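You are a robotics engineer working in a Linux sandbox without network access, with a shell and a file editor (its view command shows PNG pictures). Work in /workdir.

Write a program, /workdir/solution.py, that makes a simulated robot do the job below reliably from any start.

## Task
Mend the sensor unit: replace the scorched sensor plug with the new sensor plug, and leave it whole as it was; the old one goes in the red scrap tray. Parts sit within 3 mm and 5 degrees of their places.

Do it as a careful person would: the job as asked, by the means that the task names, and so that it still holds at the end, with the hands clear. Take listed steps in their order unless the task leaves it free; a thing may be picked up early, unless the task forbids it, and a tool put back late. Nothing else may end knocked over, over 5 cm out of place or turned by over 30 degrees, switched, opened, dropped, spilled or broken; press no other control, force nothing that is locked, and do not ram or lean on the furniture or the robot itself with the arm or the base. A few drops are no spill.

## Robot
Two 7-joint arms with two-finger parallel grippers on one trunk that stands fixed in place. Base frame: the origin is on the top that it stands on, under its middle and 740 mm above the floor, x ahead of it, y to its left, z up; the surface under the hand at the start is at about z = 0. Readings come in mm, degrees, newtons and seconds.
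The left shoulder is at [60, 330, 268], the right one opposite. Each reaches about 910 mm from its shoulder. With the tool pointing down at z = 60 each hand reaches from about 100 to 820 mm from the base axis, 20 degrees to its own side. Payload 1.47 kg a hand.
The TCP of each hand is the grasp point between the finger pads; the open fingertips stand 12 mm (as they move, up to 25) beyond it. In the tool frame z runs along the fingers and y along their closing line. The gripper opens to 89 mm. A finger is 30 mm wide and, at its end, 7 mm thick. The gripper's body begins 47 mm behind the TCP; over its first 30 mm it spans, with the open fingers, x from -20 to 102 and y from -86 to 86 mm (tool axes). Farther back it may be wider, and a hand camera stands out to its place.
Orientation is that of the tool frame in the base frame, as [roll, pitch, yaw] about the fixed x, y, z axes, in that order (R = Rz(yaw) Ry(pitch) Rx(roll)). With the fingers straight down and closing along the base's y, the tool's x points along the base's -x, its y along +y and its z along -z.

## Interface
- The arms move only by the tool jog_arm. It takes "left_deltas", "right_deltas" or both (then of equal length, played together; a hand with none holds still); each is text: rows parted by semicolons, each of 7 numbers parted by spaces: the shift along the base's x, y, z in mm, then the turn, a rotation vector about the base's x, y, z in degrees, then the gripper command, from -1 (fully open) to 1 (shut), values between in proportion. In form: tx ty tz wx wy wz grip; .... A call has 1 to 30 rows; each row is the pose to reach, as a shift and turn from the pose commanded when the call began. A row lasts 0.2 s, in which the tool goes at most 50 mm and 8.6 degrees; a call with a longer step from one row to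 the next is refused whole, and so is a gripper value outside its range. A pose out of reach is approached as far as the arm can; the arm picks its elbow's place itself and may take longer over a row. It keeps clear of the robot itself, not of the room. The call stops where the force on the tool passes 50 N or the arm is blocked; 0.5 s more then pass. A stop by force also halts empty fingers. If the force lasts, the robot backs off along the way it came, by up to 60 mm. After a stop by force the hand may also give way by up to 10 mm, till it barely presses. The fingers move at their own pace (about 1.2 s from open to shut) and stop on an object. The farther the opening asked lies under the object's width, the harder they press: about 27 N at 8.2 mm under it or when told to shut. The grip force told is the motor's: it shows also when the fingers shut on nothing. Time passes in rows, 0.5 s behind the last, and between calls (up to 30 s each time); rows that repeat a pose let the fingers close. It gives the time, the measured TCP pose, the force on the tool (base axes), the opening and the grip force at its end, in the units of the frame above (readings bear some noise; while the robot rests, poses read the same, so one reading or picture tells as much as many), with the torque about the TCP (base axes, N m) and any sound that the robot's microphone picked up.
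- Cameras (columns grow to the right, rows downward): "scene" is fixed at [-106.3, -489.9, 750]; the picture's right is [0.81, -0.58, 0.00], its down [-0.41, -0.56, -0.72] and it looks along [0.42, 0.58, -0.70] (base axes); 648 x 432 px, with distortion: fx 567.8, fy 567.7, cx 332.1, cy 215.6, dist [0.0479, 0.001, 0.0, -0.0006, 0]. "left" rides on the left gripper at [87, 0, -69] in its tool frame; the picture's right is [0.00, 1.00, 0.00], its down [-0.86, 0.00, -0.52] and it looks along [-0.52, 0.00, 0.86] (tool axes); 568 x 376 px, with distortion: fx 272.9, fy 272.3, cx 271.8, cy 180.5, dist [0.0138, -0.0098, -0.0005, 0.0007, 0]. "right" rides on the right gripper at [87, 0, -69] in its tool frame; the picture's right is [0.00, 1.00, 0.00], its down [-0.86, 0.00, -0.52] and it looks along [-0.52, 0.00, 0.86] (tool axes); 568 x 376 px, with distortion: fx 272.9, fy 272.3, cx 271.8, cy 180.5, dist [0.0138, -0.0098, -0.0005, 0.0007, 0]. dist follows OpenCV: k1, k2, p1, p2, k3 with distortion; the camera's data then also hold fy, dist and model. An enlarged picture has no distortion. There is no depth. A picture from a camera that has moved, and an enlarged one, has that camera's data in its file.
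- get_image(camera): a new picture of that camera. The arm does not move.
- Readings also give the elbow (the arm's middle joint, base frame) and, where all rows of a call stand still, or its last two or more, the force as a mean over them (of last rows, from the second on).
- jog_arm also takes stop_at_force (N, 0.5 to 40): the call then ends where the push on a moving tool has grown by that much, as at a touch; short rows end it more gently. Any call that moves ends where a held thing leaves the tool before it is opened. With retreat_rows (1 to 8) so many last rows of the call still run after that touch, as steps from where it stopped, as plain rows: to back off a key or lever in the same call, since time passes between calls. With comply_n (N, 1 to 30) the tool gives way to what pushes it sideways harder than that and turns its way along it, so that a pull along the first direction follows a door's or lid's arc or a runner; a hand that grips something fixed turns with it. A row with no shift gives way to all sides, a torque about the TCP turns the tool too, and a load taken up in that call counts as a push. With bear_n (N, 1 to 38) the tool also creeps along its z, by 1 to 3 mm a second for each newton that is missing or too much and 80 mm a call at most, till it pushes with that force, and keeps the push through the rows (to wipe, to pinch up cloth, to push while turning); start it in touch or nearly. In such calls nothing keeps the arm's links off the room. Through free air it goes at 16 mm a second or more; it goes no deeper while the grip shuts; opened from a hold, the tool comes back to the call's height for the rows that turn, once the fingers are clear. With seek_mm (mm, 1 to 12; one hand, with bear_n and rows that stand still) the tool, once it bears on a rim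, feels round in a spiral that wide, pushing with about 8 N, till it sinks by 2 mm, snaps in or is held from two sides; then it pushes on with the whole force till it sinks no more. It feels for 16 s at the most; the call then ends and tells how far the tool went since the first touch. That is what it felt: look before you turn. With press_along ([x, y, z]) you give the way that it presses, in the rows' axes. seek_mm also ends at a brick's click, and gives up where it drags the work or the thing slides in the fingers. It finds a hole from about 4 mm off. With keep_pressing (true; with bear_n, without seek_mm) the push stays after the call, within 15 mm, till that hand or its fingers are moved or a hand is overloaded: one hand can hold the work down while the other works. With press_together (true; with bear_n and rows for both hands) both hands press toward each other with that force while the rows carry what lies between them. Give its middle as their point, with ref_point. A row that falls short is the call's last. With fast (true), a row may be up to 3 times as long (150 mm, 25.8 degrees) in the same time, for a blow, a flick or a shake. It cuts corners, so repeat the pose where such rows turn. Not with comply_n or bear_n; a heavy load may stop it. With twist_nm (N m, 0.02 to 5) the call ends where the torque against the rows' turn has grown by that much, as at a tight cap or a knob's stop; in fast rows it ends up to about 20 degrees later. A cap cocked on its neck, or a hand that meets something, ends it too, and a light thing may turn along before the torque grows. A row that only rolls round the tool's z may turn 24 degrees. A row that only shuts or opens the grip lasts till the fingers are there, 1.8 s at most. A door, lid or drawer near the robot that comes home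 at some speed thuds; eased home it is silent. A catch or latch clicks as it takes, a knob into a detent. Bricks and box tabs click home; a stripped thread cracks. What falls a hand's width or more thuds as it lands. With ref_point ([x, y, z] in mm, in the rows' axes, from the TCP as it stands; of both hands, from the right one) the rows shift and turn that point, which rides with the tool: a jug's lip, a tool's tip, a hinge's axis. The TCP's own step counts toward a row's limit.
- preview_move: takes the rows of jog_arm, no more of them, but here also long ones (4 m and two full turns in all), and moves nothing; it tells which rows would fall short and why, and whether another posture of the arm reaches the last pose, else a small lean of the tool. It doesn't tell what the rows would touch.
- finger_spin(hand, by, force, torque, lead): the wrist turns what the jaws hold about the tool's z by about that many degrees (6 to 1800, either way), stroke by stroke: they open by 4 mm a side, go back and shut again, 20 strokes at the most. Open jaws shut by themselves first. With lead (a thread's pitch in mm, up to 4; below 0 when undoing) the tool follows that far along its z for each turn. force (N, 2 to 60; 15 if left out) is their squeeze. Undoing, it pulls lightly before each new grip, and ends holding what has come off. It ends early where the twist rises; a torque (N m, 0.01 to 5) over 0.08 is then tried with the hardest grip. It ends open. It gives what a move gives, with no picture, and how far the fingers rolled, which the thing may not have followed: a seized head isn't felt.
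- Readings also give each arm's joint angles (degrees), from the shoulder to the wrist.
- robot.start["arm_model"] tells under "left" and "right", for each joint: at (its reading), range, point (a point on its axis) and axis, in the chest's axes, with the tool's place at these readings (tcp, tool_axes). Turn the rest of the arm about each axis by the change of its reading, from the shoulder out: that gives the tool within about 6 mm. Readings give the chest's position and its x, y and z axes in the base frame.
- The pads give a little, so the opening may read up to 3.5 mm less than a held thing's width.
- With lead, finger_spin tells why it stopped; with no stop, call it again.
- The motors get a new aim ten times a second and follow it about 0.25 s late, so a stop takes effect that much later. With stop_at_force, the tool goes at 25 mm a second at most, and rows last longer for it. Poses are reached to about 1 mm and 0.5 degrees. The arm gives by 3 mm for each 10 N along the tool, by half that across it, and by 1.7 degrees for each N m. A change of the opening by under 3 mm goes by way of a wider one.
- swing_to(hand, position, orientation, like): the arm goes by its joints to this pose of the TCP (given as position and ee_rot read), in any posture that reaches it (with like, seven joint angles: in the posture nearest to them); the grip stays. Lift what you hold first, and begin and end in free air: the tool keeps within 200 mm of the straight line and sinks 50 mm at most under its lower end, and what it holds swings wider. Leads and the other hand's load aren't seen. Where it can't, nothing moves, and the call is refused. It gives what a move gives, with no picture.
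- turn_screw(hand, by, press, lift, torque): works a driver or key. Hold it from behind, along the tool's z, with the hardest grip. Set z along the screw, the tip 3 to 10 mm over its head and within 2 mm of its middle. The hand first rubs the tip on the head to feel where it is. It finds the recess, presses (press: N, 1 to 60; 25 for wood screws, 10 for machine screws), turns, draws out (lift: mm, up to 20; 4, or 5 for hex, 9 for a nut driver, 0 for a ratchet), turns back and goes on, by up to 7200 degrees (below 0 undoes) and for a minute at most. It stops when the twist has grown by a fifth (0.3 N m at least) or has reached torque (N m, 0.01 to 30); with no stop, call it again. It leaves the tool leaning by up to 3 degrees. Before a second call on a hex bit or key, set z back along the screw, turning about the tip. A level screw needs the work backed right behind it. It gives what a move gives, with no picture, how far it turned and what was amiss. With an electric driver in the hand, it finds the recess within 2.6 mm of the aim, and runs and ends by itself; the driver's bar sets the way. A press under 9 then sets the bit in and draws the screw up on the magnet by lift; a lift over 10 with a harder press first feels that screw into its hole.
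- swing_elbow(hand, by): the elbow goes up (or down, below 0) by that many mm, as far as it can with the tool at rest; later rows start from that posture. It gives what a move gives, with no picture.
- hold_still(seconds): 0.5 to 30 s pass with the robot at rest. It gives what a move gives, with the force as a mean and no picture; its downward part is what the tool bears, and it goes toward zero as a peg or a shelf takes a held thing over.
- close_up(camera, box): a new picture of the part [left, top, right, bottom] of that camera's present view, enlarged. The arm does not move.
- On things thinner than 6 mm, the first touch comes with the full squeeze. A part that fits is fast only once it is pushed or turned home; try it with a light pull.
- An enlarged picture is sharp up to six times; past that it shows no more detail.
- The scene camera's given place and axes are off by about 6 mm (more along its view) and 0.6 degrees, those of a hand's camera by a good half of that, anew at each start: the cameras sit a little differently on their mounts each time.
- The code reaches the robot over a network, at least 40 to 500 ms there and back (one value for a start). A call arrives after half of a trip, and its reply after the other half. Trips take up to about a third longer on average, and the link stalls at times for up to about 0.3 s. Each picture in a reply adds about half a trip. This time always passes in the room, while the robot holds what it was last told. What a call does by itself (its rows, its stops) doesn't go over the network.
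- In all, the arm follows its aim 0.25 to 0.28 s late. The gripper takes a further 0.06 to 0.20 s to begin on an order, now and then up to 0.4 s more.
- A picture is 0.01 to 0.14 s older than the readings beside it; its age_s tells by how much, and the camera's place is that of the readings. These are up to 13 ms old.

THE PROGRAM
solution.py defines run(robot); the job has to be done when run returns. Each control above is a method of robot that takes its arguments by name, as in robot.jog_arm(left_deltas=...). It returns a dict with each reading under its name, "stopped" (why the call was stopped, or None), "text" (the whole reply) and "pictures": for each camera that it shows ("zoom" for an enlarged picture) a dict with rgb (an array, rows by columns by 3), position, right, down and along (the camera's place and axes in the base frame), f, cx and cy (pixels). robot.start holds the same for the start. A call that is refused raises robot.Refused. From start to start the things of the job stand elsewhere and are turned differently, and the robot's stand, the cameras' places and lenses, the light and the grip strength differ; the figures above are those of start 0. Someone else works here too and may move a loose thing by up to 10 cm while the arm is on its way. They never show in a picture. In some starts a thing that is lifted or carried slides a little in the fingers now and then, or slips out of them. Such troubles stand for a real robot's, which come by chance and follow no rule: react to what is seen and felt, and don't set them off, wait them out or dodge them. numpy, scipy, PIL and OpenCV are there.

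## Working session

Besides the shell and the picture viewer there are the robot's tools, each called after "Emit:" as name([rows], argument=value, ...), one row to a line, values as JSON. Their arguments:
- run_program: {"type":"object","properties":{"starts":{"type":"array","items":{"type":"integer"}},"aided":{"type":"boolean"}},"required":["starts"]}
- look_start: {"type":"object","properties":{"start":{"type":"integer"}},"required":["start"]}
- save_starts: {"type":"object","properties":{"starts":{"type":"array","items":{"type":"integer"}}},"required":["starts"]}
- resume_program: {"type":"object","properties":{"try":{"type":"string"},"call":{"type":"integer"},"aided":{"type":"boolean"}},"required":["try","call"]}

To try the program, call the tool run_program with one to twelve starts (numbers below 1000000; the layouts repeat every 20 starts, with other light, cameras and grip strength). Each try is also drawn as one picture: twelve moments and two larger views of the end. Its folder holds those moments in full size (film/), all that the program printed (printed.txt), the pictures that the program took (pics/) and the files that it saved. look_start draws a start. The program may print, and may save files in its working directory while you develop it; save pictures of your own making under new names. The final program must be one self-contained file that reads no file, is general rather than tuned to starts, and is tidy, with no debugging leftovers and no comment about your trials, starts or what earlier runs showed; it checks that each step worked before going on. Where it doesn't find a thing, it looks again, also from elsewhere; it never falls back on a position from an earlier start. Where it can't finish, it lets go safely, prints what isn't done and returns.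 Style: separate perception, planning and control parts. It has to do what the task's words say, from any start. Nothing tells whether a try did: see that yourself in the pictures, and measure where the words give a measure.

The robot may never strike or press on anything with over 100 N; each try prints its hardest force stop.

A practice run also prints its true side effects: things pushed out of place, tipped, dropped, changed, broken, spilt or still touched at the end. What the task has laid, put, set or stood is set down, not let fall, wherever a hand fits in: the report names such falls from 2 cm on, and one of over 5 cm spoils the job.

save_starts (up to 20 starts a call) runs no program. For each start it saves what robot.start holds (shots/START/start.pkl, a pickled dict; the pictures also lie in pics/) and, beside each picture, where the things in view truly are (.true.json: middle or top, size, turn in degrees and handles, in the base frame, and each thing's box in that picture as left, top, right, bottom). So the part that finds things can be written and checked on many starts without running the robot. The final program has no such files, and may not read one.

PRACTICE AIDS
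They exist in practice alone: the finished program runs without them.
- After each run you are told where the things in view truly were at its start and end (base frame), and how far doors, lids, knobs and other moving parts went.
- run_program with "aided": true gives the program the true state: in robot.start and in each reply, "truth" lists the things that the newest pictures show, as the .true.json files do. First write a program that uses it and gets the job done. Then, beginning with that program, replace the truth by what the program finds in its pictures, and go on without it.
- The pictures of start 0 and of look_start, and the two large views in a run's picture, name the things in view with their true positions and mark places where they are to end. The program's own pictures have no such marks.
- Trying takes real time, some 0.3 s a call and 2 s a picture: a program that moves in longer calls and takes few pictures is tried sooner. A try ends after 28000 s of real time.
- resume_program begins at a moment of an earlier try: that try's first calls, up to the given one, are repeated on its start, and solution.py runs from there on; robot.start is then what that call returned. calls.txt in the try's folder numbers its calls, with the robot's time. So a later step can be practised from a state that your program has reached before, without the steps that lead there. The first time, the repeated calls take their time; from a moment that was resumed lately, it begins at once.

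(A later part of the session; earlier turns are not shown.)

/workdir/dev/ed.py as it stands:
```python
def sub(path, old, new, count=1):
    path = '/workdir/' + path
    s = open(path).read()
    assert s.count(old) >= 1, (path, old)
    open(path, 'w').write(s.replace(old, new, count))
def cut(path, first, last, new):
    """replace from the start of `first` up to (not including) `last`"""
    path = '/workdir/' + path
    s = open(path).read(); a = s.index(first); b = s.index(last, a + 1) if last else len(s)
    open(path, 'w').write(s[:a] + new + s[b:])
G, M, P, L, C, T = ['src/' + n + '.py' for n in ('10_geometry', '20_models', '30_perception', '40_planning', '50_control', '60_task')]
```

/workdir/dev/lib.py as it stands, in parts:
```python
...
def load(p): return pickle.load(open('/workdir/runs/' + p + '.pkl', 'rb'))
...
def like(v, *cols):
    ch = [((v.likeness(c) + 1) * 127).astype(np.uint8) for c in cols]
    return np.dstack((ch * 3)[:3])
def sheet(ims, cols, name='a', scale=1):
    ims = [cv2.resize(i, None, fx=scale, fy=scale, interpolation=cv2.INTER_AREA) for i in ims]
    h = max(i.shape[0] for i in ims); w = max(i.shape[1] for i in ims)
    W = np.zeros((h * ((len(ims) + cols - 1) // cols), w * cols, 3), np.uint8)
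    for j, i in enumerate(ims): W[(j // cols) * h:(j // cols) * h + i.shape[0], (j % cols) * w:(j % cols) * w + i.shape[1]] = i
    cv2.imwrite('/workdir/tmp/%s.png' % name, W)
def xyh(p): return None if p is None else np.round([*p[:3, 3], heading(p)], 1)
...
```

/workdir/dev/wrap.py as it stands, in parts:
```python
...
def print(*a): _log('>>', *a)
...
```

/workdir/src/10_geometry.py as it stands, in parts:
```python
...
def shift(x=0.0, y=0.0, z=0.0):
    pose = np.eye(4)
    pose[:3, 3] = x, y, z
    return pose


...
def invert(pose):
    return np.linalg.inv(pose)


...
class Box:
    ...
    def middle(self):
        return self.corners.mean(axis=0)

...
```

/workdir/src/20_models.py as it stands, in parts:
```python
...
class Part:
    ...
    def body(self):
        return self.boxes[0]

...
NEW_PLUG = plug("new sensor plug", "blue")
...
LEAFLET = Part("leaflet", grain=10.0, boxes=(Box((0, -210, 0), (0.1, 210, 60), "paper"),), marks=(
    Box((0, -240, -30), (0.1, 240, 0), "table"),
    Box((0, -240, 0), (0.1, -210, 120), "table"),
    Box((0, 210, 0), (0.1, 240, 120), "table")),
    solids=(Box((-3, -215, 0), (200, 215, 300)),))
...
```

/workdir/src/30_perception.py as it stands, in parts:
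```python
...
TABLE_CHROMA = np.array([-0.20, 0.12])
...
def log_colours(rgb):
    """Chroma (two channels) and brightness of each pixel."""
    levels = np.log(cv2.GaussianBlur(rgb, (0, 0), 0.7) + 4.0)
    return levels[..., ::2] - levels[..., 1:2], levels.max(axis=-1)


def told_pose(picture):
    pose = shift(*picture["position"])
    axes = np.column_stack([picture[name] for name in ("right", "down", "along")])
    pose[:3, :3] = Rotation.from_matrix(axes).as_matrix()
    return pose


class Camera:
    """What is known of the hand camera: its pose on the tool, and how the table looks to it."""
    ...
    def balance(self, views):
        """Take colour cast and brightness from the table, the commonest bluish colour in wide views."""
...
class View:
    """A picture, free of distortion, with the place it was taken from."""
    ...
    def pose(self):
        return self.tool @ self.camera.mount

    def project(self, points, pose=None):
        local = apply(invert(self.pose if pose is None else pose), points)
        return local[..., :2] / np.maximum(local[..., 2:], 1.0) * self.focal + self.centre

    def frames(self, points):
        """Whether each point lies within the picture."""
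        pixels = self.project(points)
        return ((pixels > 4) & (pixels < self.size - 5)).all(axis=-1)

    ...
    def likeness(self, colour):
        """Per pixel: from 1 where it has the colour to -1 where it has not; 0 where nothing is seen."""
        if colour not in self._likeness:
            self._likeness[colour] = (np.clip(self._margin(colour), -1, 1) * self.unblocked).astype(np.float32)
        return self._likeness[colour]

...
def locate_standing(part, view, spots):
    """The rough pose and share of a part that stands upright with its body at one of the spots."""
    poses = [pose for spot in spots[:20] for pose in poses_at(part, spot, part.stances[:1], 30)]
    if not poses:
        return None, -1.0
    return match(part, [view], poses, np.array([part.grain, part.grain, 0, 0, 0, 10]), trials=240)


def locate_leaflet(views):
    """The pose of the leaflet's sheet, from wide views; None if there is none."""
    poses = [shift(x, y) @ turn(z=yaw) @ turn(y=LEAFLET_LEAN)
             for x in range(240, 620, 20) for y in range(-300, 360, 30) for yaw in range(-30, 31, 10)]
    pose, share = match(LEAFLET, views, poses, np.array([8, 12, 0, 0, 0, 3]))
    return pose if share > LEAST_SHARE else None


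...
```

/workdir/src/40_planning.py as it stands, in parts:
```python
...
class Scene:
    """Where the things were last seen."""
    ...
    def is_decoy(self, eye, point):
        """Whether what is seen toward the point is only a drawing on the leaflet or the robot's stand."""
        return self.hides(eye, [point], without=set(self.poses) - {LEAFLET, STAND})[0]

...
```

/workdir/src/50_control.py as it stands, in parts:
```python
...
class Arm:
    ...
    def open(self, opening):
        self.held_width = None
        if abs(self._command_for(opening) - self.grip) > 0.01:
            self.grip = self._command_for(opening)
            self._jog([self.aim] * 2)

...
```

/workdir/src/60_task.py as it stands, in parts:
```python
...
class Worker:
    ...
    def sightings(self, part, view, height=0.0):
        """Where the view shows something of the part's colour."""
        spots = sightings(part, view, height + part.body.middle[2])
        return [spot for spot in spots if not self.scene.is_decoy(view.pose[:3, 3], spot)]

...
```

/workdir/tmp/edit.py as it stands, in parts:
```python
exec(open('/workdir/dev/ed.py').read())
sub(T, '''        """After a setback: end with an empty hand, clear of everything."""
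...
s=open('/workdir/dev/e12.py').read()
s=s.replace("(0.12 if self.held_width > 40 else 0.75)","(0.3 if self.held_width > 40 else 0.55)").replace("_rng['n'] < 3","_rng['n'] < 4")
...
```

Emit:
run_program(starts=[210,211,212,213,214,215,216,217,218,219])

```text
start 210: the program ran to its end; ended at 310 s after 176 calls; force stops 0; side effects: none; picture: runs/043_start210/film.png
truly, at the start (base frame, mm): new sensor plug middle [263.0, 210.0, 19.0], turned 144.0 degrees; unit cover middle [255.0, 10.0, 58.0], turned -90.0 degrees; red scrap tray top [265.0, -190.0, 3.0], turned -90.0 degrees; sensor unit leaflet middle [515.0, -42.0, 133.0], turned -96.0 degrees; red scrap tray middle [265.0, -190.0, 15.0], turned -90.0 degrees; sensor board middle [317.0, -373.0, 17.0], turned -91.0 degrees; sensor board middle [233.0, -373.0, 17.0], turned -88.0 degrees; board rest middle [275.0, -410.0, 6.0], turned -90.0 degrees; sensor board middle [317.0, -447.0, 17.0], turned -87.0 degrees
truly, at the end (base frame, mm): unit cover middle [255.0, 10.0, 58.0], turned -90.0 degrees; scorched sensor plug middle [265.0, -188.0, 23.0], turned -99.0 degrees; red scrap tray top [265.0, -190.0, 3.0], turned -90.0 degrees; sensor unit leaflet middle [515.0, -42.0, 133.0], turned -96.0 degrees; red scrap tray middle [265.0, -190.0, 15.0], turned -90.0 degrees; board carrier middle [250.0, -670.0, 31.0], turned -90.0 degrees; clamp bar middle [370.0, -670.0, 17.0], turned -90.0 degrees; sensor board middle [233.0, -447.0, 17.0], turned -93.0 degrees; bar rest middle [370.0, -670.0, 6.0], turned -90.0 degrees; sensor board middle [317.0, -447.0, 17.0], turned -87.0 degrees; board rest middle [275.0, -410.0, 6.0], turned -90.0 degrees; carrier leaflet middle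 [554.0, -670.0, 133.0], turned -90.0 degrees; sensor board middle [233.0, -373.0, 17.0], turned -88.0 degrees; sensor board middle [317.0, -373.0, 17.0], turned -91.0 degrees
Done: take the cover off.
Done: put the scorched plug in the scrap tray.
Done: fit the new plug.
Done: put the cover back.

start 211: the program ran to its end; ended at 294 s after 178 calls; force stops 0; side effects: none; picture: runs/043_start211/film.png
truly, at the start (base frame, mm): new sensor plug middle [221.0, 137.0, 19.0], turned 123.0 degrees; unit cover middle [305.0, 60.0, 58.0], turned -90.0 degrees; red scrap tray top [315.0, -140.0, 3.0], turned -90.0 degrees; red scrap tray middle [315.0, -140.0, 15.0], turned -90.0 degrees; sensor unit leaflet middle [569.0, 151.0, 133.0], turned -91.0 degrees; sensor board middle [367.0, -323.0, 17.0], turned -91.0 degrees; board rest middle [325.0, -360.0, 6.0], turned -90.0 degrees; sensor board middle [367.0, -397.0, 17.0], turned -87.0 degrees
truly, at the end (base frame, mm): unit cover middle [305.0, 60.0, 58.0], turned -90.0 degrees; scorched sensor plug middle [317.0, -140.0, 23.0], turned -101.0 degrees; red scrap tray top [315.0, -140.0, 3.0], turned -90.0 degrees; sensor unit leaflet middle [569.0, 151.0, 133.0], turned -91.0 degrees; red scrap tray middle [315.0, -140.0, 15.0], turned -90.0 degrees; board carrier middle [300.0, -620.0, 31.0], turned -90.0 degrees; clamp bar middle [420.0, -620.0, 17.0], turned -90.0 degrees; bar rest middle [420.0, -620.0, 6.0], turned -90.0 degrees; sensor board middle [283.0, -397.0, 17.0], turned -93.0 degrees; sensor board middle [367.0, -397.0, 17.0], turned -87.0 degrees
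Done: take the cover off.
Done: put the scorched plug in the scrap tray.
Done: fit the new plug.
Done: put the cover back.

start 212: the program ran to its end; ended at 281 s after 179 calls; force stops 0; side effects: none; picture: runs/043_start212/film.png
truly, at the start (base frame, mm): new sensor plug middle [178.0, 5.0, 19.0], turned 79.0 degrees; unit cover middle [305.0, 10.0, 58.0], turned -90.0 degrees; red scrap tray top [315.0, -190.0, 3.0], turned -90.0 degrees; sensor unit leaflet middle [519.0, 90.0, 133.0], turned -83.0 degrees; red scrap tray middle [315.0, -190.0, 15.0], turned -90.0 degrees; sensor board middle [367.0, -373.0, 17.0], turned -91.0 degrees; sensor board middle [283.0, -373.0, 17.0], turned -88.0 degrees; board rest middle [325.0, -410.0, 6.0], turned -90.0 degrees; sensor board middle [367.0, -447.0, 17.0], turned -87.0 degrees; sensor board middle [283.0, -447.0, 17.0], turned -93.0 degrees
truly, at the end (base frame, mm): unit cover middle [305.0, 10.0, 58.0], turned -90.0 degrees; scorched sensor plug middle [308.0, -192.0, 23.0], turned -101.0 degrees; red scrap tray top [315.0, -190.0, 3.0], turned -90.0 degrees; sensor unit leaflet middle [519.0, 90.0, 133.0], turned -83.0 degrees; red scrap tray middle [315.0, -190.0, 15.0], turned -90.0 degrees; board carrier middle [300.0, -670.0, 31.0], turned -90.0 degrees; sensor board middle [283.0, -447.0, 17.0], turned -93.0 degrees; clamp bar middle [420.0, -670.0, 17.0], turned -90.0 degrees; sensor board middle [367.0, -447.0, 17.0], turned -87.0 degrees; bar rest middle [420.0, -670.0, 6.0], turned -90.0 degrees; board rest middle [325.0, -410.0, 6.0], turned -90.0 degrees; sensor board middle [283.0, -373.0, 17.0], turned -88.0 degrees; sensor board middle [367.0, -373.0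, 17.0], turned -91.0 degrees
Done: take the cover off.
Done: put the scorched plug in the scrap tray.
Done: fit the new plug.
Done: put the cover back.

start 213: the program ran to its end; ended at 281 s after 178 calls; force stops 0; side effects: none; picture: runs/043_start213/film.png
truly, at the start (base frame, mm): new sensor plug middle [104.0, 83.0, 19.0], turned 147.0 degrees; unit cover middle [205.0, 10.0, 58.0], turned -90.0 degrees; red scrap tray top [215.0, -190.0, 3.0], turned -90.0 degrees; sensor unit leaflet middle [440.0, 88.0, 133.0], turned -90.0 degrees; red scrap tray middle [215.0, -190.0, 15.0], turned -90.0 degrees; sensor board middle [267.0, -373.0, 17.0], turned -91.0 degrees; sensor board middle [267.0, -447.0, 17.0], turned -87.0 degrees; sensor board middle [183.0, -373.0, 17.0], turned -88.0 degrees; board rest middle [225.0, -410.0, 6.0], turned -90.0 degrees; sensor board middle [183.0, -447.0, 17.0], turned -93.0 degrees
truly, at the end (base frame, mm): unit cover middle [205.0, 10.0, 58.0], turned -90.0 degrees; scorched sensor plug middle [215.0, -197.0, 23.0], turned -97.0 degrees; red scrap tray top [215.0, -190.0, 3.0], turned -90.0 degrees; sensor unit leaflet middle [440.0, 88.0, 133.0], turned -90.0 degrees; red scrap tray middle [215.0, -190.0, 15.0], turned -90.0 degrees; board carrier middle [200.0, -670.0, 31.0], turned -90.0 degrees; clamp bar middle [320.0, -670.0, 17.0], turned -90.0 degrees; bar rest middle [320.0, -670.0, 6.0], turned -90.0 degrees; carrier leaflet middle [504.0, -670.0, 133.0], turned -90.0 degrees; sensor board middle [267.0, -447.0, 17.0], turned -87.0 degrees; sensor board middle [183.0, -447.0, 17.0], turned -93.0 degrees; board rest middle [225.0, -410.0, 6.0], turned -90.0 degrees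; sensor board middle [267.0, -373.0, 17.0], turned -91.0 degrees; sensor board middle [183.0, -373.0, 17.0], turned -88.0 degrees
Done: take the cover off.
Done: put the scorched plug in the scrap tray.
Done: fit the new plug.
Done: put the cover back.

start 214: the program ran to its end; ended at 315 s after 201 calls; force stops 0; side effects: none; picture: runs/043_start214/film.png
truly, at the start (base frame, mm): new sensor plug middle [242.0, 161.0, 19.0], turned -52.0 degrees; unit cover middle [255.0, 10.0, 58.0], turned -90.0 degrees; sensor unit leaflet middle [534.0, 22.0, 133.0], turned -95.0 degrees; red scrap tray middle [265.0, -190.0, 15.0], turned -90.0 degrees; sensor board middle [317.0, -373.0, 17.0], turned -91.0 degrees; sensor board middle [233.0, -373.0, 17.0], turned -88.0 degrees; sensor board middle [317.0, -447.0, 17.0], turned -87.0 degrees; board rest middle [275.0, -410.0, 6.0], turned -90.0 degrees; sensor board middle [233.0, -447.0, 17.0], turned -93.0 degrees
truly, at the end (base frame, mm): unit cover middle [255.0, 10.0, 58.0], turned -90.0 degrees; scorched sensor plug middle [268.0, -191.0, 23.0], turned -97.0 degrees; red scrap tray top [265.0, -190.0, 3.0], turned -90.0 degrees; sensor unit leaflet middle [534.0, 22.0, 133.0], turned -95.0 degrees; red scrap tray middle [265.0, -190.0, 15.0], turned -90.0 degrees; board carrier middle [250.0, -670.0, 31.0], turned -90.0 degrees; clamp bar middle [370.0, -670.0, 17.0], turned -90.0 degrees; sensor board middle [233.0, -447.0, 17.0], turned -93.0 degrees; sensor board middle [317.0, -447.0, 17.0], turned -87.0 degrees; bar rest middle [370.0, -670.0, 6.0], turned -90.0 degrees; board rest middle [275.0, -410.0, 6.0], turned -90.0 degrees; carrier leaflet middle [554.0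, -670.0, 133.0], turned -90.0 degrees; sensor board middle [233.0, -373.0, 17.0], turned -88.0 degrees; sensor board middle [317.0, -373.0, 17.0], turned -91.0 degrees
Done: take the cover off.
Done: put the scorched plug in the scrap tray.
Done: fit the new plug.
Trying again: the cover is no longer where it was.
Done: put the cover back.

start 215: the program ran to its end; ended at 282 s after 180 calls; force stops 0; side effects: none; picture: runs/043_start215/film.png
truly, at the start (base frame, mm): new sensor plug middle [276.0, 188.0, 19.0], turned -142.0 degrees; unit cover middle [305.0, 10.0, 58.0], turned -90.0 degrees; red scrap tray top [315.0, -190.0, 3.0], turned -90.0 degrees; sensor unit leaflet middle [538.0, -73.0, 133.0], turned -82.0 degrees; red scrap tray middle [315.0, -190.0, 15.0], turned -90.0 degrees; sensor board middle [367.0, -373.0, 17.0], turned -91.0 degrees; sensor board middle [283.0, -373.0, 17.0], turned -88.0 degrees; board rest middle [325.0, -410.0, 6.0], turned -90.0 degrees; sensor board middle [367.0, -447.0, 17.0], turned -87.0 degrees; sensor board middle [283.0, -447.0, 17.0], turned -93.0 degrees
truly, at the end (base frame, mm): unit cover middle [305.0, 10.0, 58.0], turned -90.0 degrees; scorched sensor plug middle [310.0, -191.0, 23.0], turned -101.0 degrees; red scrap tray top [315.0, -190.0, 3.0], turned -90.0 degrees; sensor unit leaflet middle [538.0, -73.0, 133.0], turned -82.0 degrees; red scrap tray middle [315.0, -190.0, 15.0], turned -90.0 degrees; board carrier middle [300.0, -670.0, 31.0], turned -90.0 degrees; sensor board middle [283.0, -447.0, 17.0], turned -93.0 degrees; clamp bar middle [420.0, -670.0, 17.0], turned -90.0 degrees; sensor board middle [367.0, -447.0, 17.0], turned -87.0 degrees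; bar rest middle [420.0, -670.0, 6.0], turned -90.0 degrees; board rest middle [325.0, -410.0, 6.0], turned -90.0 degrees; sensor board middle [283.0, -373.0, 17.0], turned -88.0 degrees; sensor board middle [367.0, -373.0, 17.0], turned -91.0 degrees
Done: take the cover off.
Done: put the scorched plug in the scrap tray.
Done: fit the new plug.
Done: put the cover back.

start 216: the program ran to its end; ended at 276 s after 182 calls; force stops 0; side effects: none; picture: runs/043_start216/film.png
truly, at the start (base frame, mm): new sensor plug middle [217.0, 218.0, 19.0], turned 169.0 degrees; unit cover middle [205.0, -40.0, 58.0], turned -90.0 degrees; red scrap tray top [215.0, -240.0, 3.0], turned -90.0 degrees; sensor unit leaflet middle [420.0, -115.0, 133.0], turned -82.0 degrees; red scrap tray middle [215.0, -240.0, 15.0], turned -90.0 degrees; sensor board middle [267.0, -423.0, 17.0], turned -91.0 degrees; sensor board middle [183.0, -423.0, 17.0], turned -88.0 degrees; board rest middle [225.0, -460.0, 6.0], turned -90.0 degrees
truly, at the end (base frame, mm): new sensor plug middle [204.0, -40.0, 59.0], turned -90.0 degrees; unit cover middle [205.0, -40.0, 58.0], turned -90.0 degrees; scorched sensor plug middle [218.0, -235.0, 23.0], turned -95.0 degrees; red scrap tray top [215.0, -240.0, 3.0], turned -90.0 degrees; sensor unit leaflet middle [420.0, -115.0, 133.0], turned -82.0 degrees; red scrap tray middle [215.0, -240.0, 15.0], turned -90.0 degrees; sensor board middle [267.0, -497.0, 17.0], turned -87.0 degrees; sensor board middle [183.0, -497.0, 17.0], turned -93.0 degrees; board carrier middle [200.0, -720.0, 31.0], turned -90.0 degrees; clamp bar middle [320.0, -720.0, 17.0], turned -90.0 degrees; bar rest middle [320.0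, -720.0, 6.0], turned -90.0 degrees; board rest middle [225.0, -460.0, 6.0], turned -90.0 degrees; carrier leaflet middle [504.0, -720.0, 133.0], turned -90.0 degrees; sensor board middle [267.0, -423.0, 17.0], turned -91.0 degrees; sensor board middle [183.0, -423.0, 17.0], turned -88.0 degrees
Done: take the cover off.
Done: put the scorched plug in the scrap tray.
Done: fit the new plug.
Done: put the cover back.

start 217: the program ran to its end; ended at 310 s after 200 calls; force stops 0; side effects: none; picture: runs/043_start217/film.png
truly, at the start (base frame, mm): new sensor plug middle [132.0, 18.0, 19.0], turned -93.0 degrees; unit cover middle [255.0, 60.0, 58.0], turned -90.0 degrees; red scrap tray top [265.0, -140.0, 3.0], turned -90.0 degrees; sensor unit leaflet middle [468.0, 156.0, 133.0], turned -92.0 degrees; red scrap tray middle [265.0, -140.0, 15.0], turned -90.0 degrees; sensor board middle [317.0, -323.0, 17.0], turned -91.0 degrees; sensor board middle [233.0, -323.0, 17.0], turned -88.0 degrees; board rest middle [275.0, -360.0, 6.0], turned -90.0 degrees; sensor board middle [317.0, -397.0, 17.0], turned -87.0 degrees; sensor board middle [233.0, -397.0, 17.0], turned -93.0 degrees
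truly, at the end (base frame, mm): unit cover middle [255.0, 60.0, 58.0], turned -90.0 degrees; scorched sensor plug middle [265.0, -134.0, 23.0], turned -96.0 degrees; red scrap tray top [265.0, -140.0, 3.0], turned -90.0 degrees; sensor unit leaflet middle [468.0, 156.0, 133.0], turned -92.0 degrees; red scrap tray middle [265.0, -140.0, 15.0], turned -90.0 degrees; board carrier middle [250.0, -620.0, 31.0], turned -90.0 degrees; clamp bar middle [370.0, -620.0, 17.0], turned -90.0 degrees; bar rest middle [370.0, -620.0, 6.0], turned -90.0 degrees; sensor board middle [233.0, -397.0, 17.0], turned -93.0 degrees; carrier leaflet middle [554.0, -620.0, 133.0], turned -90.0 degrees; sensor board middle [317.0, -397.0, 17.0], turned -87.0 degrees; board rest middle [275.0, -360.0, 6.0], turned -90.0 degrees
Done: take the cover off.
Done: put the scorched plug in the scrap tray.
Done: fit the new plug.
Done: put the cover back.

start 218: the program ran to its end; ended at 57 s after 41 calls; force stops 0; side effects: none; picture: runs/043_start218/film.png
truly, at the start (base frame, mm): new sensor plug middle [409.0, -73.0, 19.0], turned 128.0 degrees; unit cover middle [305.0, -40.0, 58.0], turned -90.0 degrees; red scrap tray top [315.0, -240.0, 3.0], turned -90.0 degrees; red scrap tray middle [315.0, -240.0, 15.0], turned -90.0 degrees; sensor board middle [367.0, -423.0, 17.0], turned -91.0 degrees; sensor unit leaflet middle [580.0, -13.0, 133.0], turned -101.0 degrees; sensor board middle [283.0, -423.0, 17.0], turned -88.0 degrees; board rest middle [325.0, -460.0, 6.0], turned -90.0 degrees; sensor board middle [367.0, -497.0, 17.0], turned -87.0 degrees; sensor board middle [283.0, -497.0, 17.0], turned -93.0 degrees
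truly, at the end (base frame, mm): new sensor plug middle [409.0, -73.0, 19.0], turned 128.0 degrees; unit cover middle [305.0, -40.0, 58.0], turned -90.0 degrees; red scrap tray top [315.0, -240.0, 3.0], turned -90.0 degrees; sensor board middle [283.0, -497.0, 17.0], turned -93.0 degrees; board carrier middle [300.0, -720.0, 31.0], turned -90.0 degrees; sensor board middle [367.0, -497.0, 17.0], turned -87.0 degrees; sensor unit leaflet middle [580.0, -13.0, 133.0], turned -101.0 degrees; sensor board middle [283.0, -423.0, 17.0], turned -88.0 degrees; board rest middle [325.0, -460.0, 6.0], turned -90.0 degrees; clamp bar middle [420.0, -720.0, 17.0], turned -90.0 degrees; sensor board middle [367.0, -423.0, 17.0], turned -91.0 degrees; bar rest middle [420.0, -720.0, 6.0], turned -90.0 degrees
Stopped: not found: new sensor plug. Not done: take the cover off; put the scorched plug in the scrap tray; fit the new plug; put the cover back.

start 219: the program ran to its end; ended at 293 s after 176 calls; force stops 0; side effects: none; picture: runs/043_start219/film.png
truly, at the start (base frame, mm): new sensor plug middle [293.0, 200.0, 19.0], turned 152.0 degrees; unit cover middle [305.0, -40.0, 58.0], turned -90.0 degrees; red scrap tray top [315.0, -240.0, 3.0], turned -90.0 degrees; red scrap tray middle [315.0, -240.0, 15.0], turned -90.0 degrees; sensor unit leaflet middle [569.0, -103.0, 133.0], turned -88.0 degrees; sensor board middle [367.0, -423.0, 17.0], turned -91.0 degrees; sensor board middle [283.0, -423.0, 17.0], turned -88.0 degrees; board rest middle [325.0, -460.0, 6.0], turned -90.0 degrees; sensor board middle [367.0, -497.0, 17.0], turned -87.0 degrees; sensor board middle [283.0, -497.0, 17.0], turned -93.0 degrees
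truly, at the end (base frame, mm): unit cover middle [305.0, -40.0, 58.0], turned -90.0 degrees; scorched sensor plug middle [313.0, -241.0, 23.0], turned -97.0 degrees; red scrap tray top [315.0, -240.0, 3.0], turned -90.0 degrees; sensor unit leaflet middle [569.0, -103.0, 133.0], turned -88.0 degrees; red scrap tray middle [315.0, -240.0, 15.0], turned -90.0 degrees; sensor board middle [283.0, -497.0, 17.0], turned -93.0 degrees; board carrier middle [300.0, -720.0, 31.0], turned -90.0 degrees; sensor board middle [367.0, -497.0, 17.0], turned -87.0 degrees; sensor board middle [283.0, -423.0, 17.0], turned -88.0 degrees; board rest middle [325.0, -460.0, 6.0], turned -90.0 degrees; clamp bar middle [420.0, -720.0, 17.0], turned -90.0 degrees; sensor board middle [367.0, -423.0, 17.0], turned -91.0 degrees; bar rest middle [420.0, -720.0, 6.0], turned -90.0 degrees
Done: take the cover off.
Done: put the scorched plug in the scrap tray.
Done: fit the new plug.
Done: put the cover back.
```

```bash
cd /workdir && ls runs/043_start218/pics | head -30; python -c "
import glob,cv2,numpy as np
fs=sorted(f for f in glob.glob('runs/043_start218/pics/*left.png'))
ims=[cv2.imread(f) for f in fs][-8:]
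print(len(fs))
ims+= [np.zeros_like(ims[0])]*(9-len(ims))
cv2.imwrite('tmp/a.png',np.vstack([np.hstack(ims[i*3:i*3+3]) for i in range(3)]))
"; cat runs/043_start218/pics/$(ls runs/043_start218/pics | grep left.json | tail -1)
```

```text
000_left.json
000_left.png
000_right.json
000_right.png
000_scene.json
000_scene.png
015_left.json
015_left.png
020_left.json
020_left.png
024_left.json
024_left.png
029_left.json
029_left.png
034_left.json
034_left.png
039_left.json
039_left.png
044_left.json
044_left.png
8
{"position": [328.2, 33.1, 469.4], "right": [-1.0, 0.0018, 0.0001], "down": [0.0018, 0.9593, 0.2823], "along": [0.0004, 0.2823, -0.9593], "f": 272.9, "cx": 271.8, "cy": 180.5, "fy": 272.3, "dist": [0.0138, -0.0098, -0.0005, 0.0007, 0], "model": "radial", "age_s": 0.034}
```

View /workdir/tmp/a.png

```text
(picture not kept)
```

```bash
cd /workdir && sed -n 1,135p src/30_perception.py
```

```text
# ======================================================================================
# Perception
# ======================================================================================

# Colours are told apart in the plane of log(red / green) and log(blue / green).
TABLE_CHROMA = np.array([-0.20, 0.12])
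HUES = {                    # hue, its spread, least and most saturation
    "red": (-5, 20, 0.25, 9.0),
    "brown": (-48, 24, 0.14, 9.0),
    "ribbon": (-55, 30, 0.12, 9.0),
    "yellow": (-78, 18, 0.25, 9.0),
    "blue": (148, 22, 0.37, 9.0),
    "table": (149, 40, 0.10, 0.42),
}
WHEN_DARK = {"ribbon": 0.6, "brown": 0.0}   # the likeness of a dark pixel to colours that may look black
CONTRASTS = {               # the mix of log(red, green, blue) in which a colour stands out at an edge
    "yellow": (1, 0, -1), "brown": (1, 0, -1), "ribbon": (0.3, 0, -1),
    "blue": (-1, 0, 1), "black": (-0.3, -0.3, -0.4),
}


def log_colours(rgb):
    """Chroma (two channels) and brightness of each pixel."""
    levels = np.log(cv2.GaussianBlur(rgb, (0, 0), 0.7) + 4.0)
    return levels[..., ::2] - levels[..., 1:2], levels.max(axis=-1)


def told_pose(picture):
    pose = shift(*picture["position"])
    axes = np.column_stack([picture[name] for name in ("right", "down", "along")])
    pose[:3, :3] = Rotation.from_matrix(axes).as_matrix()
    return pose


class Camera:
    """What is known of the hand camera: its pose on the tool, and how the table looks to it."""

    def __init__(self, picture, tool):
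        self.told_mount = invert(tool) @ told_pose(picture)
        self.mount = self.told_mount
        self.cast = np.zeros(2, np.float32)
        self.table_brightness = 0.0

    def balance(self, views):
        """Take colour cast and brightness from the table, the commonest bluish colour in wide views."""
        chroma, brightness = log_colours(np.vstack([view.rgb for view in views]))
        bluish = chroma[..., 1] - chroma[..., 0] > 0.15
        chroma, self.table_brightness = chroma[bluish], float(np.median(brightness[bluish]))
        bins = np.arange(-0.8, 0.8, 0.01)
        counts = ndimage.gaussian_filter(np.histogram2d(*chroma.T, bins=(bins, bins))[0], 2.0)
        commonest = bins[list(np.unravel_index(counts.argmax(), counts.shape))] + 0.005
        self.cast = (commonest - TABLE_CHROMA).astype(np.float32)


class View:
    """A picture, free of distortion, with the place it was taken from."""

    def __init__(self, picture, camera, tool, opening):
        self.camera, self.tool, self.opening = camera, tool, opening
        self.focal = np.array([picture["f"], picture.get("fy", picture["f"])])
        self.centre = np.array([picture["cx"], picture["cy"]])
        rgb = np.ascontiguousarray(picture["rgb"], np.float32)
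        if picture.get("dist") is not None:
            lens = np.diag([*self.focal, 1.0])
            lens[:2, 2] = self.centre
            rgb = cv2.undistort(rgb, lens, np.array(picture["dist"], float))
        self.rgb = rgb
        self.size = np.array(rgb.shape[1::-1])
        self._likeness = {}

    @property
    def pose(self):
        return self.tool @ self.camera.mount

    def project(self, points, pose=None):
        local = apply(invert(self.pose if pose is None else pose), points)
        return local[..., :2] / np.maximum(local[..., 2:], 1.0) * self.focal + self.centre

    def frames(self, points):
        """Whether each point lies within the picture."""
        pixels = self.project(points)
        return ((pixels > 4) & (pixels < self.size - 5)).all(axis=-1)

    def ray(self, pixel):
        direction = self.pose[:3, :3] @ np.append((pixel - self.centre) / self.focal, 1.0)
        return direction / np.linalg.norm(direction)

    def point_at(self, pixel, height):
        """Where the pixel's line of sight comes down to that height."""
        eye, ray = self.pose[:3, 3], self.ray(pixel)
        return eye + ray * (height - eye[2]) / min(ray[2], -0.05)

    def scale_at(self, point):
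        """Pixels to the mm at that point."""
        return self.focal[0] / max(apply(invert(self.pose), point)[2], 1.0)

    def sample(self, image, pixels):
        column, row = np.moveaxis(np.clip(np.round(pixels), 0, self.size - 1).astype(int), -1, 0)
        return image[row, column]

    @cached_property
    def unblocked(self):
        """1 where the room is seen, 0 on the fingers and on the picture's border."""
        mask = np.zeros(self.rgb.shape[:2], np.uint8)
        mask[2:-2, 2:-2] = 1
        for box in fingers(self.opening):
            pixels = self.project(box.corners, self.camera.mount)
            cv2.fillConvexPoly(mask, cv2.convexHull(np.round(pixels).astype(np.int32)), 0)
        return mask

    def likeness(self, colour):
        """Per pixel: from 1 where it has the colour to -1 where it has not; 0 where nothing is seen."""
        if colour not in self._likeness:
            self._likeness[colour] = (np.clip(self._margin(colour), -1, 1) * self.unblocked).astype(np.float32)
        return self._likeness[colour]

    def _margin(self, colour):
        chroma, brightness = log_colours(self.rgb)
        red, blue = np.moveaxis(chroma - self.camera.cast, -1, 0)
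        saturation = np.hypot(red, blue)
        small = cv2.resize(brightness, None, fx=0.1, fy=0.1, interpolation=cv2.INTER_AREA)
        darker = cv2.resize(ndimage.median_filter(small, 11), tuple(self.size)) - brightness
        black = np.maximum(darker - 0.3, self.camera.table_brightness - brightness - 0.8) / 0.15
        if colour == "mixed":
            return np.zeros_like(black)
        if colour == "black":
            return black
        if colour == "white":
            return (0.2 - saturation) / 0.05
        if colour == "paper":
            return -self._margin("table")
        hue, spread, least, most = HUES[colour]
        off_hue = np.abs(wrap(np.degrees(np.arctan2(blue, red)) - hue))
```

```bash
cd /workdir && sed -n 135,146p src/30_perception.py; grep -n "^def blobs" -A48 src/30_perception.py; grep -n "LEAST_SHARE =\|_MERIT =" src/*.py; sed -n '/^def score/,/^def match/p' src/30_perception.py | head -5
```

```text
        off_hue = np.abs(wrap(np.degrees(np.arctan2(blue, red)) - hue))
        margin = np.minimum((spread - off_hue) / 6.0, np.minimum(saturation - least, most - saturation) / 0.06)
        margin = np.maximum(margin, np.minimum(black, WHEN_DARK.get(colour, -1.0)))
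        glare = np.minimum(-darker - 0.15, 0.3 - saturation) / 0.05
        return np.maximum(margin, np.minimum(glare, 0.0))


def blobs(part, view, point):
    """The middle pixel and area (mm2, were it at the point) of each patch in the part's colour, largest first."""
    labels, count = ndimage.label(ndimage.binary_fill_holes(view.likeness(part.body.colour) > 0.0))
    if not count:
        return []
142:def blobs(part, view, point):
143-    """The middle pixel and area (mm2, were it at the point) of each patch in the part's colour, largest first."""
144-    labels, count = ndimage.label(ndimage.binary_fill_holes(view.likeness(part.body.colour) > 0.0))
145-    if not count:
146-        return []
147-    numbers = np.arange(1, count + 1)
148-    areas = ndimage.sum(labels > 0, labels, numbers) / view.scale_at(point) ** 2
149-    smallest_face = part.body.patches(1e3)[2].min()
150-    numbers = sorted(numbers[areas > 0.2 * smallest_face], key=lambda number: -areas[number - 1])
151-    middles = ndimage.center_of_mass(labels > 0, labels, numbers)
152-    return [(np.array(middle[::-1]), areas[number - 1]) for middle, number in zip(middles, numbers)]
153-
154-
155-def sightings(part, view, height):
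156-    """Points, at about that height, where the view shows something of the part's colour."""
157-    middle = view.point_at(view.centre, height)
158-    return [view.point_at(pixel, height) for pixel, _ in blobs(part, view, middle)]
159-
160-
161-def triangulate(views, pixels):
162-    """The point nearest to the lines of sight of one pixel in each view."""
163-    across = [np.eye(3) - np.outer(view.ray(pixel), view.ray(pixel)) for view, pixel in zip(views, pixels)]
164-    return np.linalg.lstsq(sum(across), sum(a @ view.pose[:3, 3] for a, view in zip(across, views)), rcond=None)[0]
165-
166-
167-def agreement(part, views, poses):
168-    """How well the views show the part's colours at each pose: the area that agrees, and its share."""
169-    surface = part.surface
170-    colours, colour_of = np.unique(surface.colours, return_inverse=True)
171-    points, normals = surface.points.astype(np.float32).T, surface.normals.astype(np.float32).T
172-    agreed, seen = np.zeros(len(poses)), np.zeros(len(poses))
173-    for view in views:
174-        local = (invert(view.pose) @ poses).astype(np.float32)
175-        axes, origins = local[:, :3, :3], local[:, :3, 3:]
176-        x, y, z = np.moveaxis(axes @ points + origins, 1, 0)
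177-        z = np.maximum(z, 1.0)
178-        eyes = -(np.swapaxes(axes, 1, 2) @ origins)[..., 0]
179-        areas = part.telling_areas[((eyes - part.body.middle) @ SIGHT_LINES.T).argmax(axis=1)]
180-        weights = np.maximum(eyes @ normals - (points * normals).sum(axis=0), 0.0) * areas / z ** 3
181-        columns = np.clip(x / z * view.focal[0] + view.centre[0] + 0.5, 0, view.size[0] - 1).astype(int)
182-        rows = np.clip(y / z * view.focal[1] + view.centre[1] + 0.5, 0, view.size[1] - 1).astype(int)
183-        likeness = np.stack([view.likeness(colour) for colour in colours])[colour_of, rows, columns]
184-        agreed += (weights * likeness).sum(axis=1)
185-        seen += (weights * np.maximum(np.abs(likeness), 0.5)).sum(axis=1)
186-    return agreed, agreed / np.maximum(seen, 1e-12)
187-
188-
189-def match(part, views, poses, spread, stages=4, trials=480):
190-    """The pose that agrees best with the views, by a random search from the given poses.
src/30_perception.py:325:LEAST_SHARE = 0.4           # of a part's colours that must agree for it to count as seen
src/30_perception.py:326:LEAST_MERIT = 0.9           # of a pose that is worth trying
src/30_perception.py:327:SURE_MERIT = 1.3            # of a pose that needs no second look
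```

```bash
cd /workdir && cat > dev/pics.py <<'EOF'
exec(open('/workdir/dev/lib.py').read())
import json
def pic(run, name):
    p = json.load(open('/workdir/runs/%s/pics/%s.json' % (run, name))); p['rgb'] = cv2.imread('/workdir/runs/%s/pics/%s.png' % (run, name))[..., ::-1]; return p
MOUNT = shift(87, 0, -69); MOUNT[:3, :3] = Rotation.from_matrix(np.column_stack([(0, 1, 0), (-0.857, 0, -0.515), (-0.515, 0, 0.857)])).as_matrix()
def survey(run, count=3):
    names = sorted(os.path.basename(f)[:-5] for f in glob.glob('/workdir/runs/%s/pics/*_left.json' % run))[1:count + 1]
    ps = [pic(run, n) for n in names]; cam = Camera(ps[0], told_pose(ps[0]) @ invert(MOUNT))
    vs = [View(p, cam, told_pose(p) @ invert(MOUNT), 4.0) for p in ps]; cam.balance(vs[:3]); return vs
EOF
cat > tmp/t.py <<'EOF'
exec(open('/workdir/dev/pics.py').read())
vs=survey('043_start218',7); cam=vs[0].camera; print(cam.cast, cam.table_brightness)
sc=Scene(); sc.poses[LEAFLET]=locate_leaflet(vs[:3]); print(xyh(sc.poses[LEAFLET]))
ims=[]
for v in vs:
    px=v.project(np.array([409,-73,14.])); x,y=px.astype(int)
    sp=sightings(NEW_PLUG,v,NEW_PLUG.body.middle[2])
    print(px.round(), [(s.round(), sc.is_decoy(v.pose[:3,3],s)) for s in sp], locate_standing(NEW_PLUG,v,sp)[1])
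    if not v.frames(np.array([409,-73,14.])): continue
    ch,b=log_colours(v.rgb); ch=ch-cam.cast; s=np.hypot(*np.moveaxis(ch,-1,0)); w=np.s_[max(y-20,0):y+20,x-20:x+20]
    print('   top sat', np.sort(s[w].ravel())[[-1,-10,-30,-60]], 'table', np.median(s[w]), 'n blue', (v.likeness('blue')[w]>0).sum())
    ims+= [cv2.resize(v.rgb[w][...,::-1].clip(0,255).astype(np.uint8),(200,200),interpolation=0), cv2.resize(like(v,'blue')[w],(200,200),interpolation=0)]
sheet(ims,6)
EOF
python tmp/t.py
```

```text
[-0.01  0.05] 4.684817314147949
None
[ 84. 216.] [] -1.0
   top sat [0.35 0.32 0.3  0.27] table 0.028127559 n blue 0
[194. 216.] [] -1.0
   top sat [0.27 0.25 0.24 0.21] table 0.0124465525 n blue 0
[302. 216.] [] -1.0
   top sat [0.27 0.26 0.25 0.24] table 0.022818435 n blue 0
[264. 154.] [] -1.0
   top sat [0.31 0.29 0.27 0.25] table 0.014705619 n blue 0
[153. 117.] [] -1.0
   top sat [0.27 0.23 0.21 0.19] table 0.016498907 n blue 0
[-23. 159.] [] -1.0
[217.  26.] [] -1.0
   top sat [0.22 0.21 0.2  0.19] table 0.020344798 n blue 0
```

```bash
cd /workdir && cat > tmp/t.py <<'EOF'
exec(open('/workdir/dev/pics.py').read())
vs=survey('043_start218',3); cam=vs[0].camera
v=vs[1]; print(v.rgb[200,150], v.rgb[100,300], v.rgb[216,194], v.rgb[60,60])
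ch,b=log_colours(np.vstack([v.rgb for v in vs]))
bins=np.arange(-0.5,0.6,0.05)
np.set_printoptions(linewidth=250)
H=np.histogram2d(ch[...,0].ravel(),ch[...,1].ravel(),bins=(bins,bins))[0]
print('rows red from -0.5, cols blue from -0.5'); print((H/200).astype(int))
ims=[]
for v in vs:
    c,_=log_colours(v.rgb); d=c[...,1]-c[...,0]
    ims+=[v.rgb[...,::-1].astype(np.uint8), cv2.applyColorMap(np.clip(d*400+60,0,255).astype(np.uint8),cv2.COLORMAP_JET)]
sheet(ims[2:],2)
EOF
python tmp/t.py
```

```text
[144.   146.   151.16] [143.28 144.08 147.99] [ 95.53 118.5  139.5 ] [144.11 149.57 157.  ]
rows red from -0.5, cols blue from -0.5
[[   0    0    0    0    0    0    0    0    0    0    0    0    0    0    0    0    0    0    0    0    0]
 [   0    0    0    0    0    0    0    0    0    0    0    0    0    0    0    0    0    0    0    0    0]
 [   0    0    0    0    0    0    0    0    0    0    0    0    0    0    0    0    0    0    0    0    0]
 [   0    0    0    0    0    0    0    0    0    0    0    0    0    0    0    0    0    0    0    0    0]
 [   0    0    0    0    0    0    0    0    0    0    0    0    0    0    0    0    0    0    0    0    0]
 [   0    0    0    0    0    0    0    0    0    0    0    0    0    0    0    0    0    0    0    0    0]
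 [   0    0    0    0    0    0    0    0    0    0    0    0    0    0    0    0    0    0    0    0    0]
 [   0    0    0    0    0    0    0    0    0    0    0    0    0    0    0    0    0    0    0    0    0]
 [   0    0    0    0    0    0    0    0    0    0   29   14    0    0    0    0    0    0    0    0    0]
 [   0    0    0    0    0    0    0    0    0    0 1388  337    0    0    0    0    0    0    0    0    0]
 [   0    0    0    0    0    0    1    1    5   13  163    2    0    0    0    0    0    0    0    0    0]
 [   0    0    0    0    0    1    1    5   14   49    3    0    0    0    0    0    0    0    0    0    0]
 [   0    0    0    0    0    2   48  260   74   13    1    0    0    0    0    0    0    0    0    0    0]
 [   0    0    0    0    0    6   83  373   43    1    0    0    0    0    0    0    0    0    0    0    0]
 [   0    0    0    0    1   10   40   48   10    1    0    0    0    0    0    0    0    0    0    0    0]
 [   0    0    1    1    1    3    6    7    3    0    0    0    0    0    0    0    0    0    0    0    0]
 [   1    1    0    0    0    0    0    0    0    0    1    0    0    0    0    0    0    0    0    0    0]
 [   0    0    0    0    0    0    0    0    0    0    0    0    0    0    0    0    0    0    0    0    0]
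 [   0    0    0    0    0    0    0    0    0    0    0    0    0    0    0    0    0    0    0    0    0]
 [   0    0    0    0    0    0    0    0    0    0    0    0    0    0    0    0    0    0    0    0    0]
 [   0    0    0    0    0    0    0    0    0    0    0    0    0    0    0    0    0    0    0    0    0]]
```

```bash
cd /workdir && cat > tmp/p.py <<'EOF'
exec(open('/workdir/dev/ed.py').read())
sub(P, '''        """Take colour cast and brightness from the table, the commonest bluish colour in wide views."""
        chroma, brightness = log_colours(np.vstack([view.rgb for view in views]))
        bluish = chroma[..., 1] - chroma[..., 0] > 0.15
''', '''        """Take colour cast and brightness from the table, the commonest of the bluer colours in wide views."""
        chroma, brightness = log_colours(np.vstack([view.rgb for view in views]))
        blueness = chroma[..., 1] - chroma[..., 0]
        bluish = blueness > np.percentile(blueness, 80) - 0.17
''')
EOF
python tmp/p.py; cat > tmp/t.py <<'EOF'
exec(open('/workdir/dev/pics.py').read())
seen={}
for d in sorted(glob.glob('/workdir/runs/*_start*')):
    run=os.path.basename(d); s=int(run.split('start')[1])
    if int(run[:3])<20 or len(glob.glob(d+'/pics/*_left.json'))<5: continue
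    seen[s]=run
out=[]
for s,run in sorted(seen.items()):
    vs=survey(run,3); cam=vs[0].camera
    ch,b=log_colours(np.vstack([v.rgb for v in vs])); bl=ch[...,1]-ch[...,0]
    bins = np.arange(-0.8, 0.8, 0.01); c=ch[bl>0.15]
    counts = ndimage.gaussian_filter(np.histogram2d(*c.T, bins=(bins, bins))[0], 2.0)
    old = bins[list(np.unravel_index(counts.argmax(), counts.shape))] + 0.005-TABLE_CHROMA
    out.append('%d:%.2f,%.2f/%.1f%s'%(s,*cam.cast,cam.table_brightness,'' if abs(old-cam.cast).max()<0.015 else ' OLD'+str(old)))
print('  '.join(out))
EOF
python tmp/t.py; ls shots | head -50 | tr '\n' ' '
```

```text
0:-0.00,-0.00/5.0  1:0.00,-0.00/5.1  2:-0.04,0.09/4.9  3:-0.03,0.00/5.0  4:0.03,0.05/5.0  5:0.03,0.01/4.8  6:0.05,0.00/4.9  7:-0.06,0.09/4.9  8:-0.00,-0.00/5.0  9:0.00,0.01/4.9  10:-0.03,0.05/5.1  11:0.04,-0.01/5.0  12:-0.05,0.05/5.0  13:-0.05,0.05/5.0  14:-0.01,0.05/4.9  15:0.01,0.03/5.1  16:0.08,-0.08/5.0  17:-0.05,0.05/5.0  18:0.01,0.00/4.8  19:0.01,-0.01/5.1  21:0.01,0.04/5.0  22:-0.01,-0.03/4.9  27:0.04,-0.00/4.9  34:0.00,0.04/5.1  40:-0.04,0.09/5.1  43:0.01,0.01/5.0  47:0.00,0.00/5.1  49:0.04,0.03/4.9  52:0.03,0.00/5.0  53:0.03,-0.04/4.8  55:0.05,-0.00/4.9  59:-0.01,0.01/5.0  100:0.03,0.01/5.0  101:-0.04,0.04/4.9  102:-0.00,-0.04/4.8  103:-0.01,0.05/5.0  104:-0.05,0.05/5.0  105:0.06,0.00/4.9  106:-0.04,0.05/5.0  107:0.01,0.01/5.1  108:0.00,-0.03/5.1  109:-0.00,0.03/4.9  110:-0.03,0.06/4.9  111:-0.00,-0.03/4.9  112:0.01,0.04/4.9  113:0.04,-0.03/4.8  114:0.05,-0.01/5.0  115:0.03,0.03/5.0  116:0.03,-0.03/4.8  117:-0.04,0.03/5.2  118:0.01,-0.01/4.9  119:0.04,0.03/5.0  200:-0.01,-0.00/5.1  201:-0.03,0.01/4.8  202:-0.10,0.06/4.9  203:0.06,-0.03/5.0  204:0.03,-0.05/4.9  205:-0.03,0.08/5.0  206:0.04,-0.05/4.8  207:-0.00,0.01/5.0  208:-0.00,0.01/4.7  209:0.03,-0.00/4.9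  210:-0.03,0.04/5.1  211:0.01,-0.04/4.9  212:0.01,-0.03/5.1  213:-0.03,0.04/5.0  214:-0.01,0.00/4.9  215:0.01,-0.01/5.0  216:-0.00,-0.00/5.0  217:-0.03,0.03/5.0  218:0.17,-0.08/4.8 OLD[-0.01  0.05]  219:-0.00,0.04/4.9
0 1 10 11 12 13 14 15 16 17 18 19 2 3 4 5 6 7 8 9 
```

Emit:
save_starts(starts=[1000,1001,1002,1003,1004,1005,1006,1007,1008,1009,1010,1011,1012,1013,1014,1015,1016,1017,1018,1019])

```text
shots/1000: start.pkl, pics/000_scene.true.json, pics/000_right.true.json, pics/000_left.true.json
shots/1001: start.pkl, pics/000_scene.true.json, pics/000_right.true.json, pics/000_left.true.json
shots/1002: start.pkl, pics/000_scene.true.json, pics/000_right.true.json, pics/000_left.true.json
shots/1003: start.pkl, pics/000_scene.true.json, pics/000_right.true.json, pics/000_left.true.json
shots/1004: start.pkl, pics/000_scene.true.json, pics/000_right.true.json, pics/000_left.true.json
shots/1005: start.pkl, pics/000_scene.true.json, pics/000_right.true.json, pics/000_left.true.json
shots/1006: start.pkl, pics/000_scene.true.json, pics/000_right.true.json, pics/000_left.true.json
shots/1007: start.pkl, pics/000_scene.true.json, pics/000_right.true.json, pics/000_left.true.json
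shots/1008: start.pkl, pics/000_scene.true.json, pics/000_right.true.json, pics/000_left.true.json
shots/1009: start.pkl, pics/000_scene.true.json, pics/000_right.true.json, pics/000_left.true.json
shots/1010: start.pkl, pics/000_scene.true.json, pics/000_right.true.json, pics/000_left.true.json
shots/1011: start.pkl, pics/000_scene.true.json, pics/000_right.true.json, pics/000_left.true.json
shots/1012: start.pkl, pics/000_scene.true.json, pics/000_right.true.json, pics/000_left.true.json
shots/1013: start.pkl, pics/000_scene.true.json, pics/000_right.true.json, pics/000_left.true.json
shots/1014: start.pkl, pics/000_scene.true.json, pics/000_right.true.json, pics/000_left.true.json
shots/1015: start.pkl, pics/000_scene.true.json, pics/000_right.true.json, pics/000_left.true.json
shots/1016: start.pkl, pics/000_scene.true.json, pics/000_right.true.json, pics/000_left.true.json
shots/1017: start.pkl, pics/000_scene.true.json, pics/000_right.true.json, pics/000_left.true.json
shots/1018: start.pkl, pics/000_scene.true.json, pics/000_right.true.json, pics/000_left.true.json
shots/1019: start.pkl, pics/000_scene.true.json, pics/000_right.true.json, pics/000_left.true.json
```

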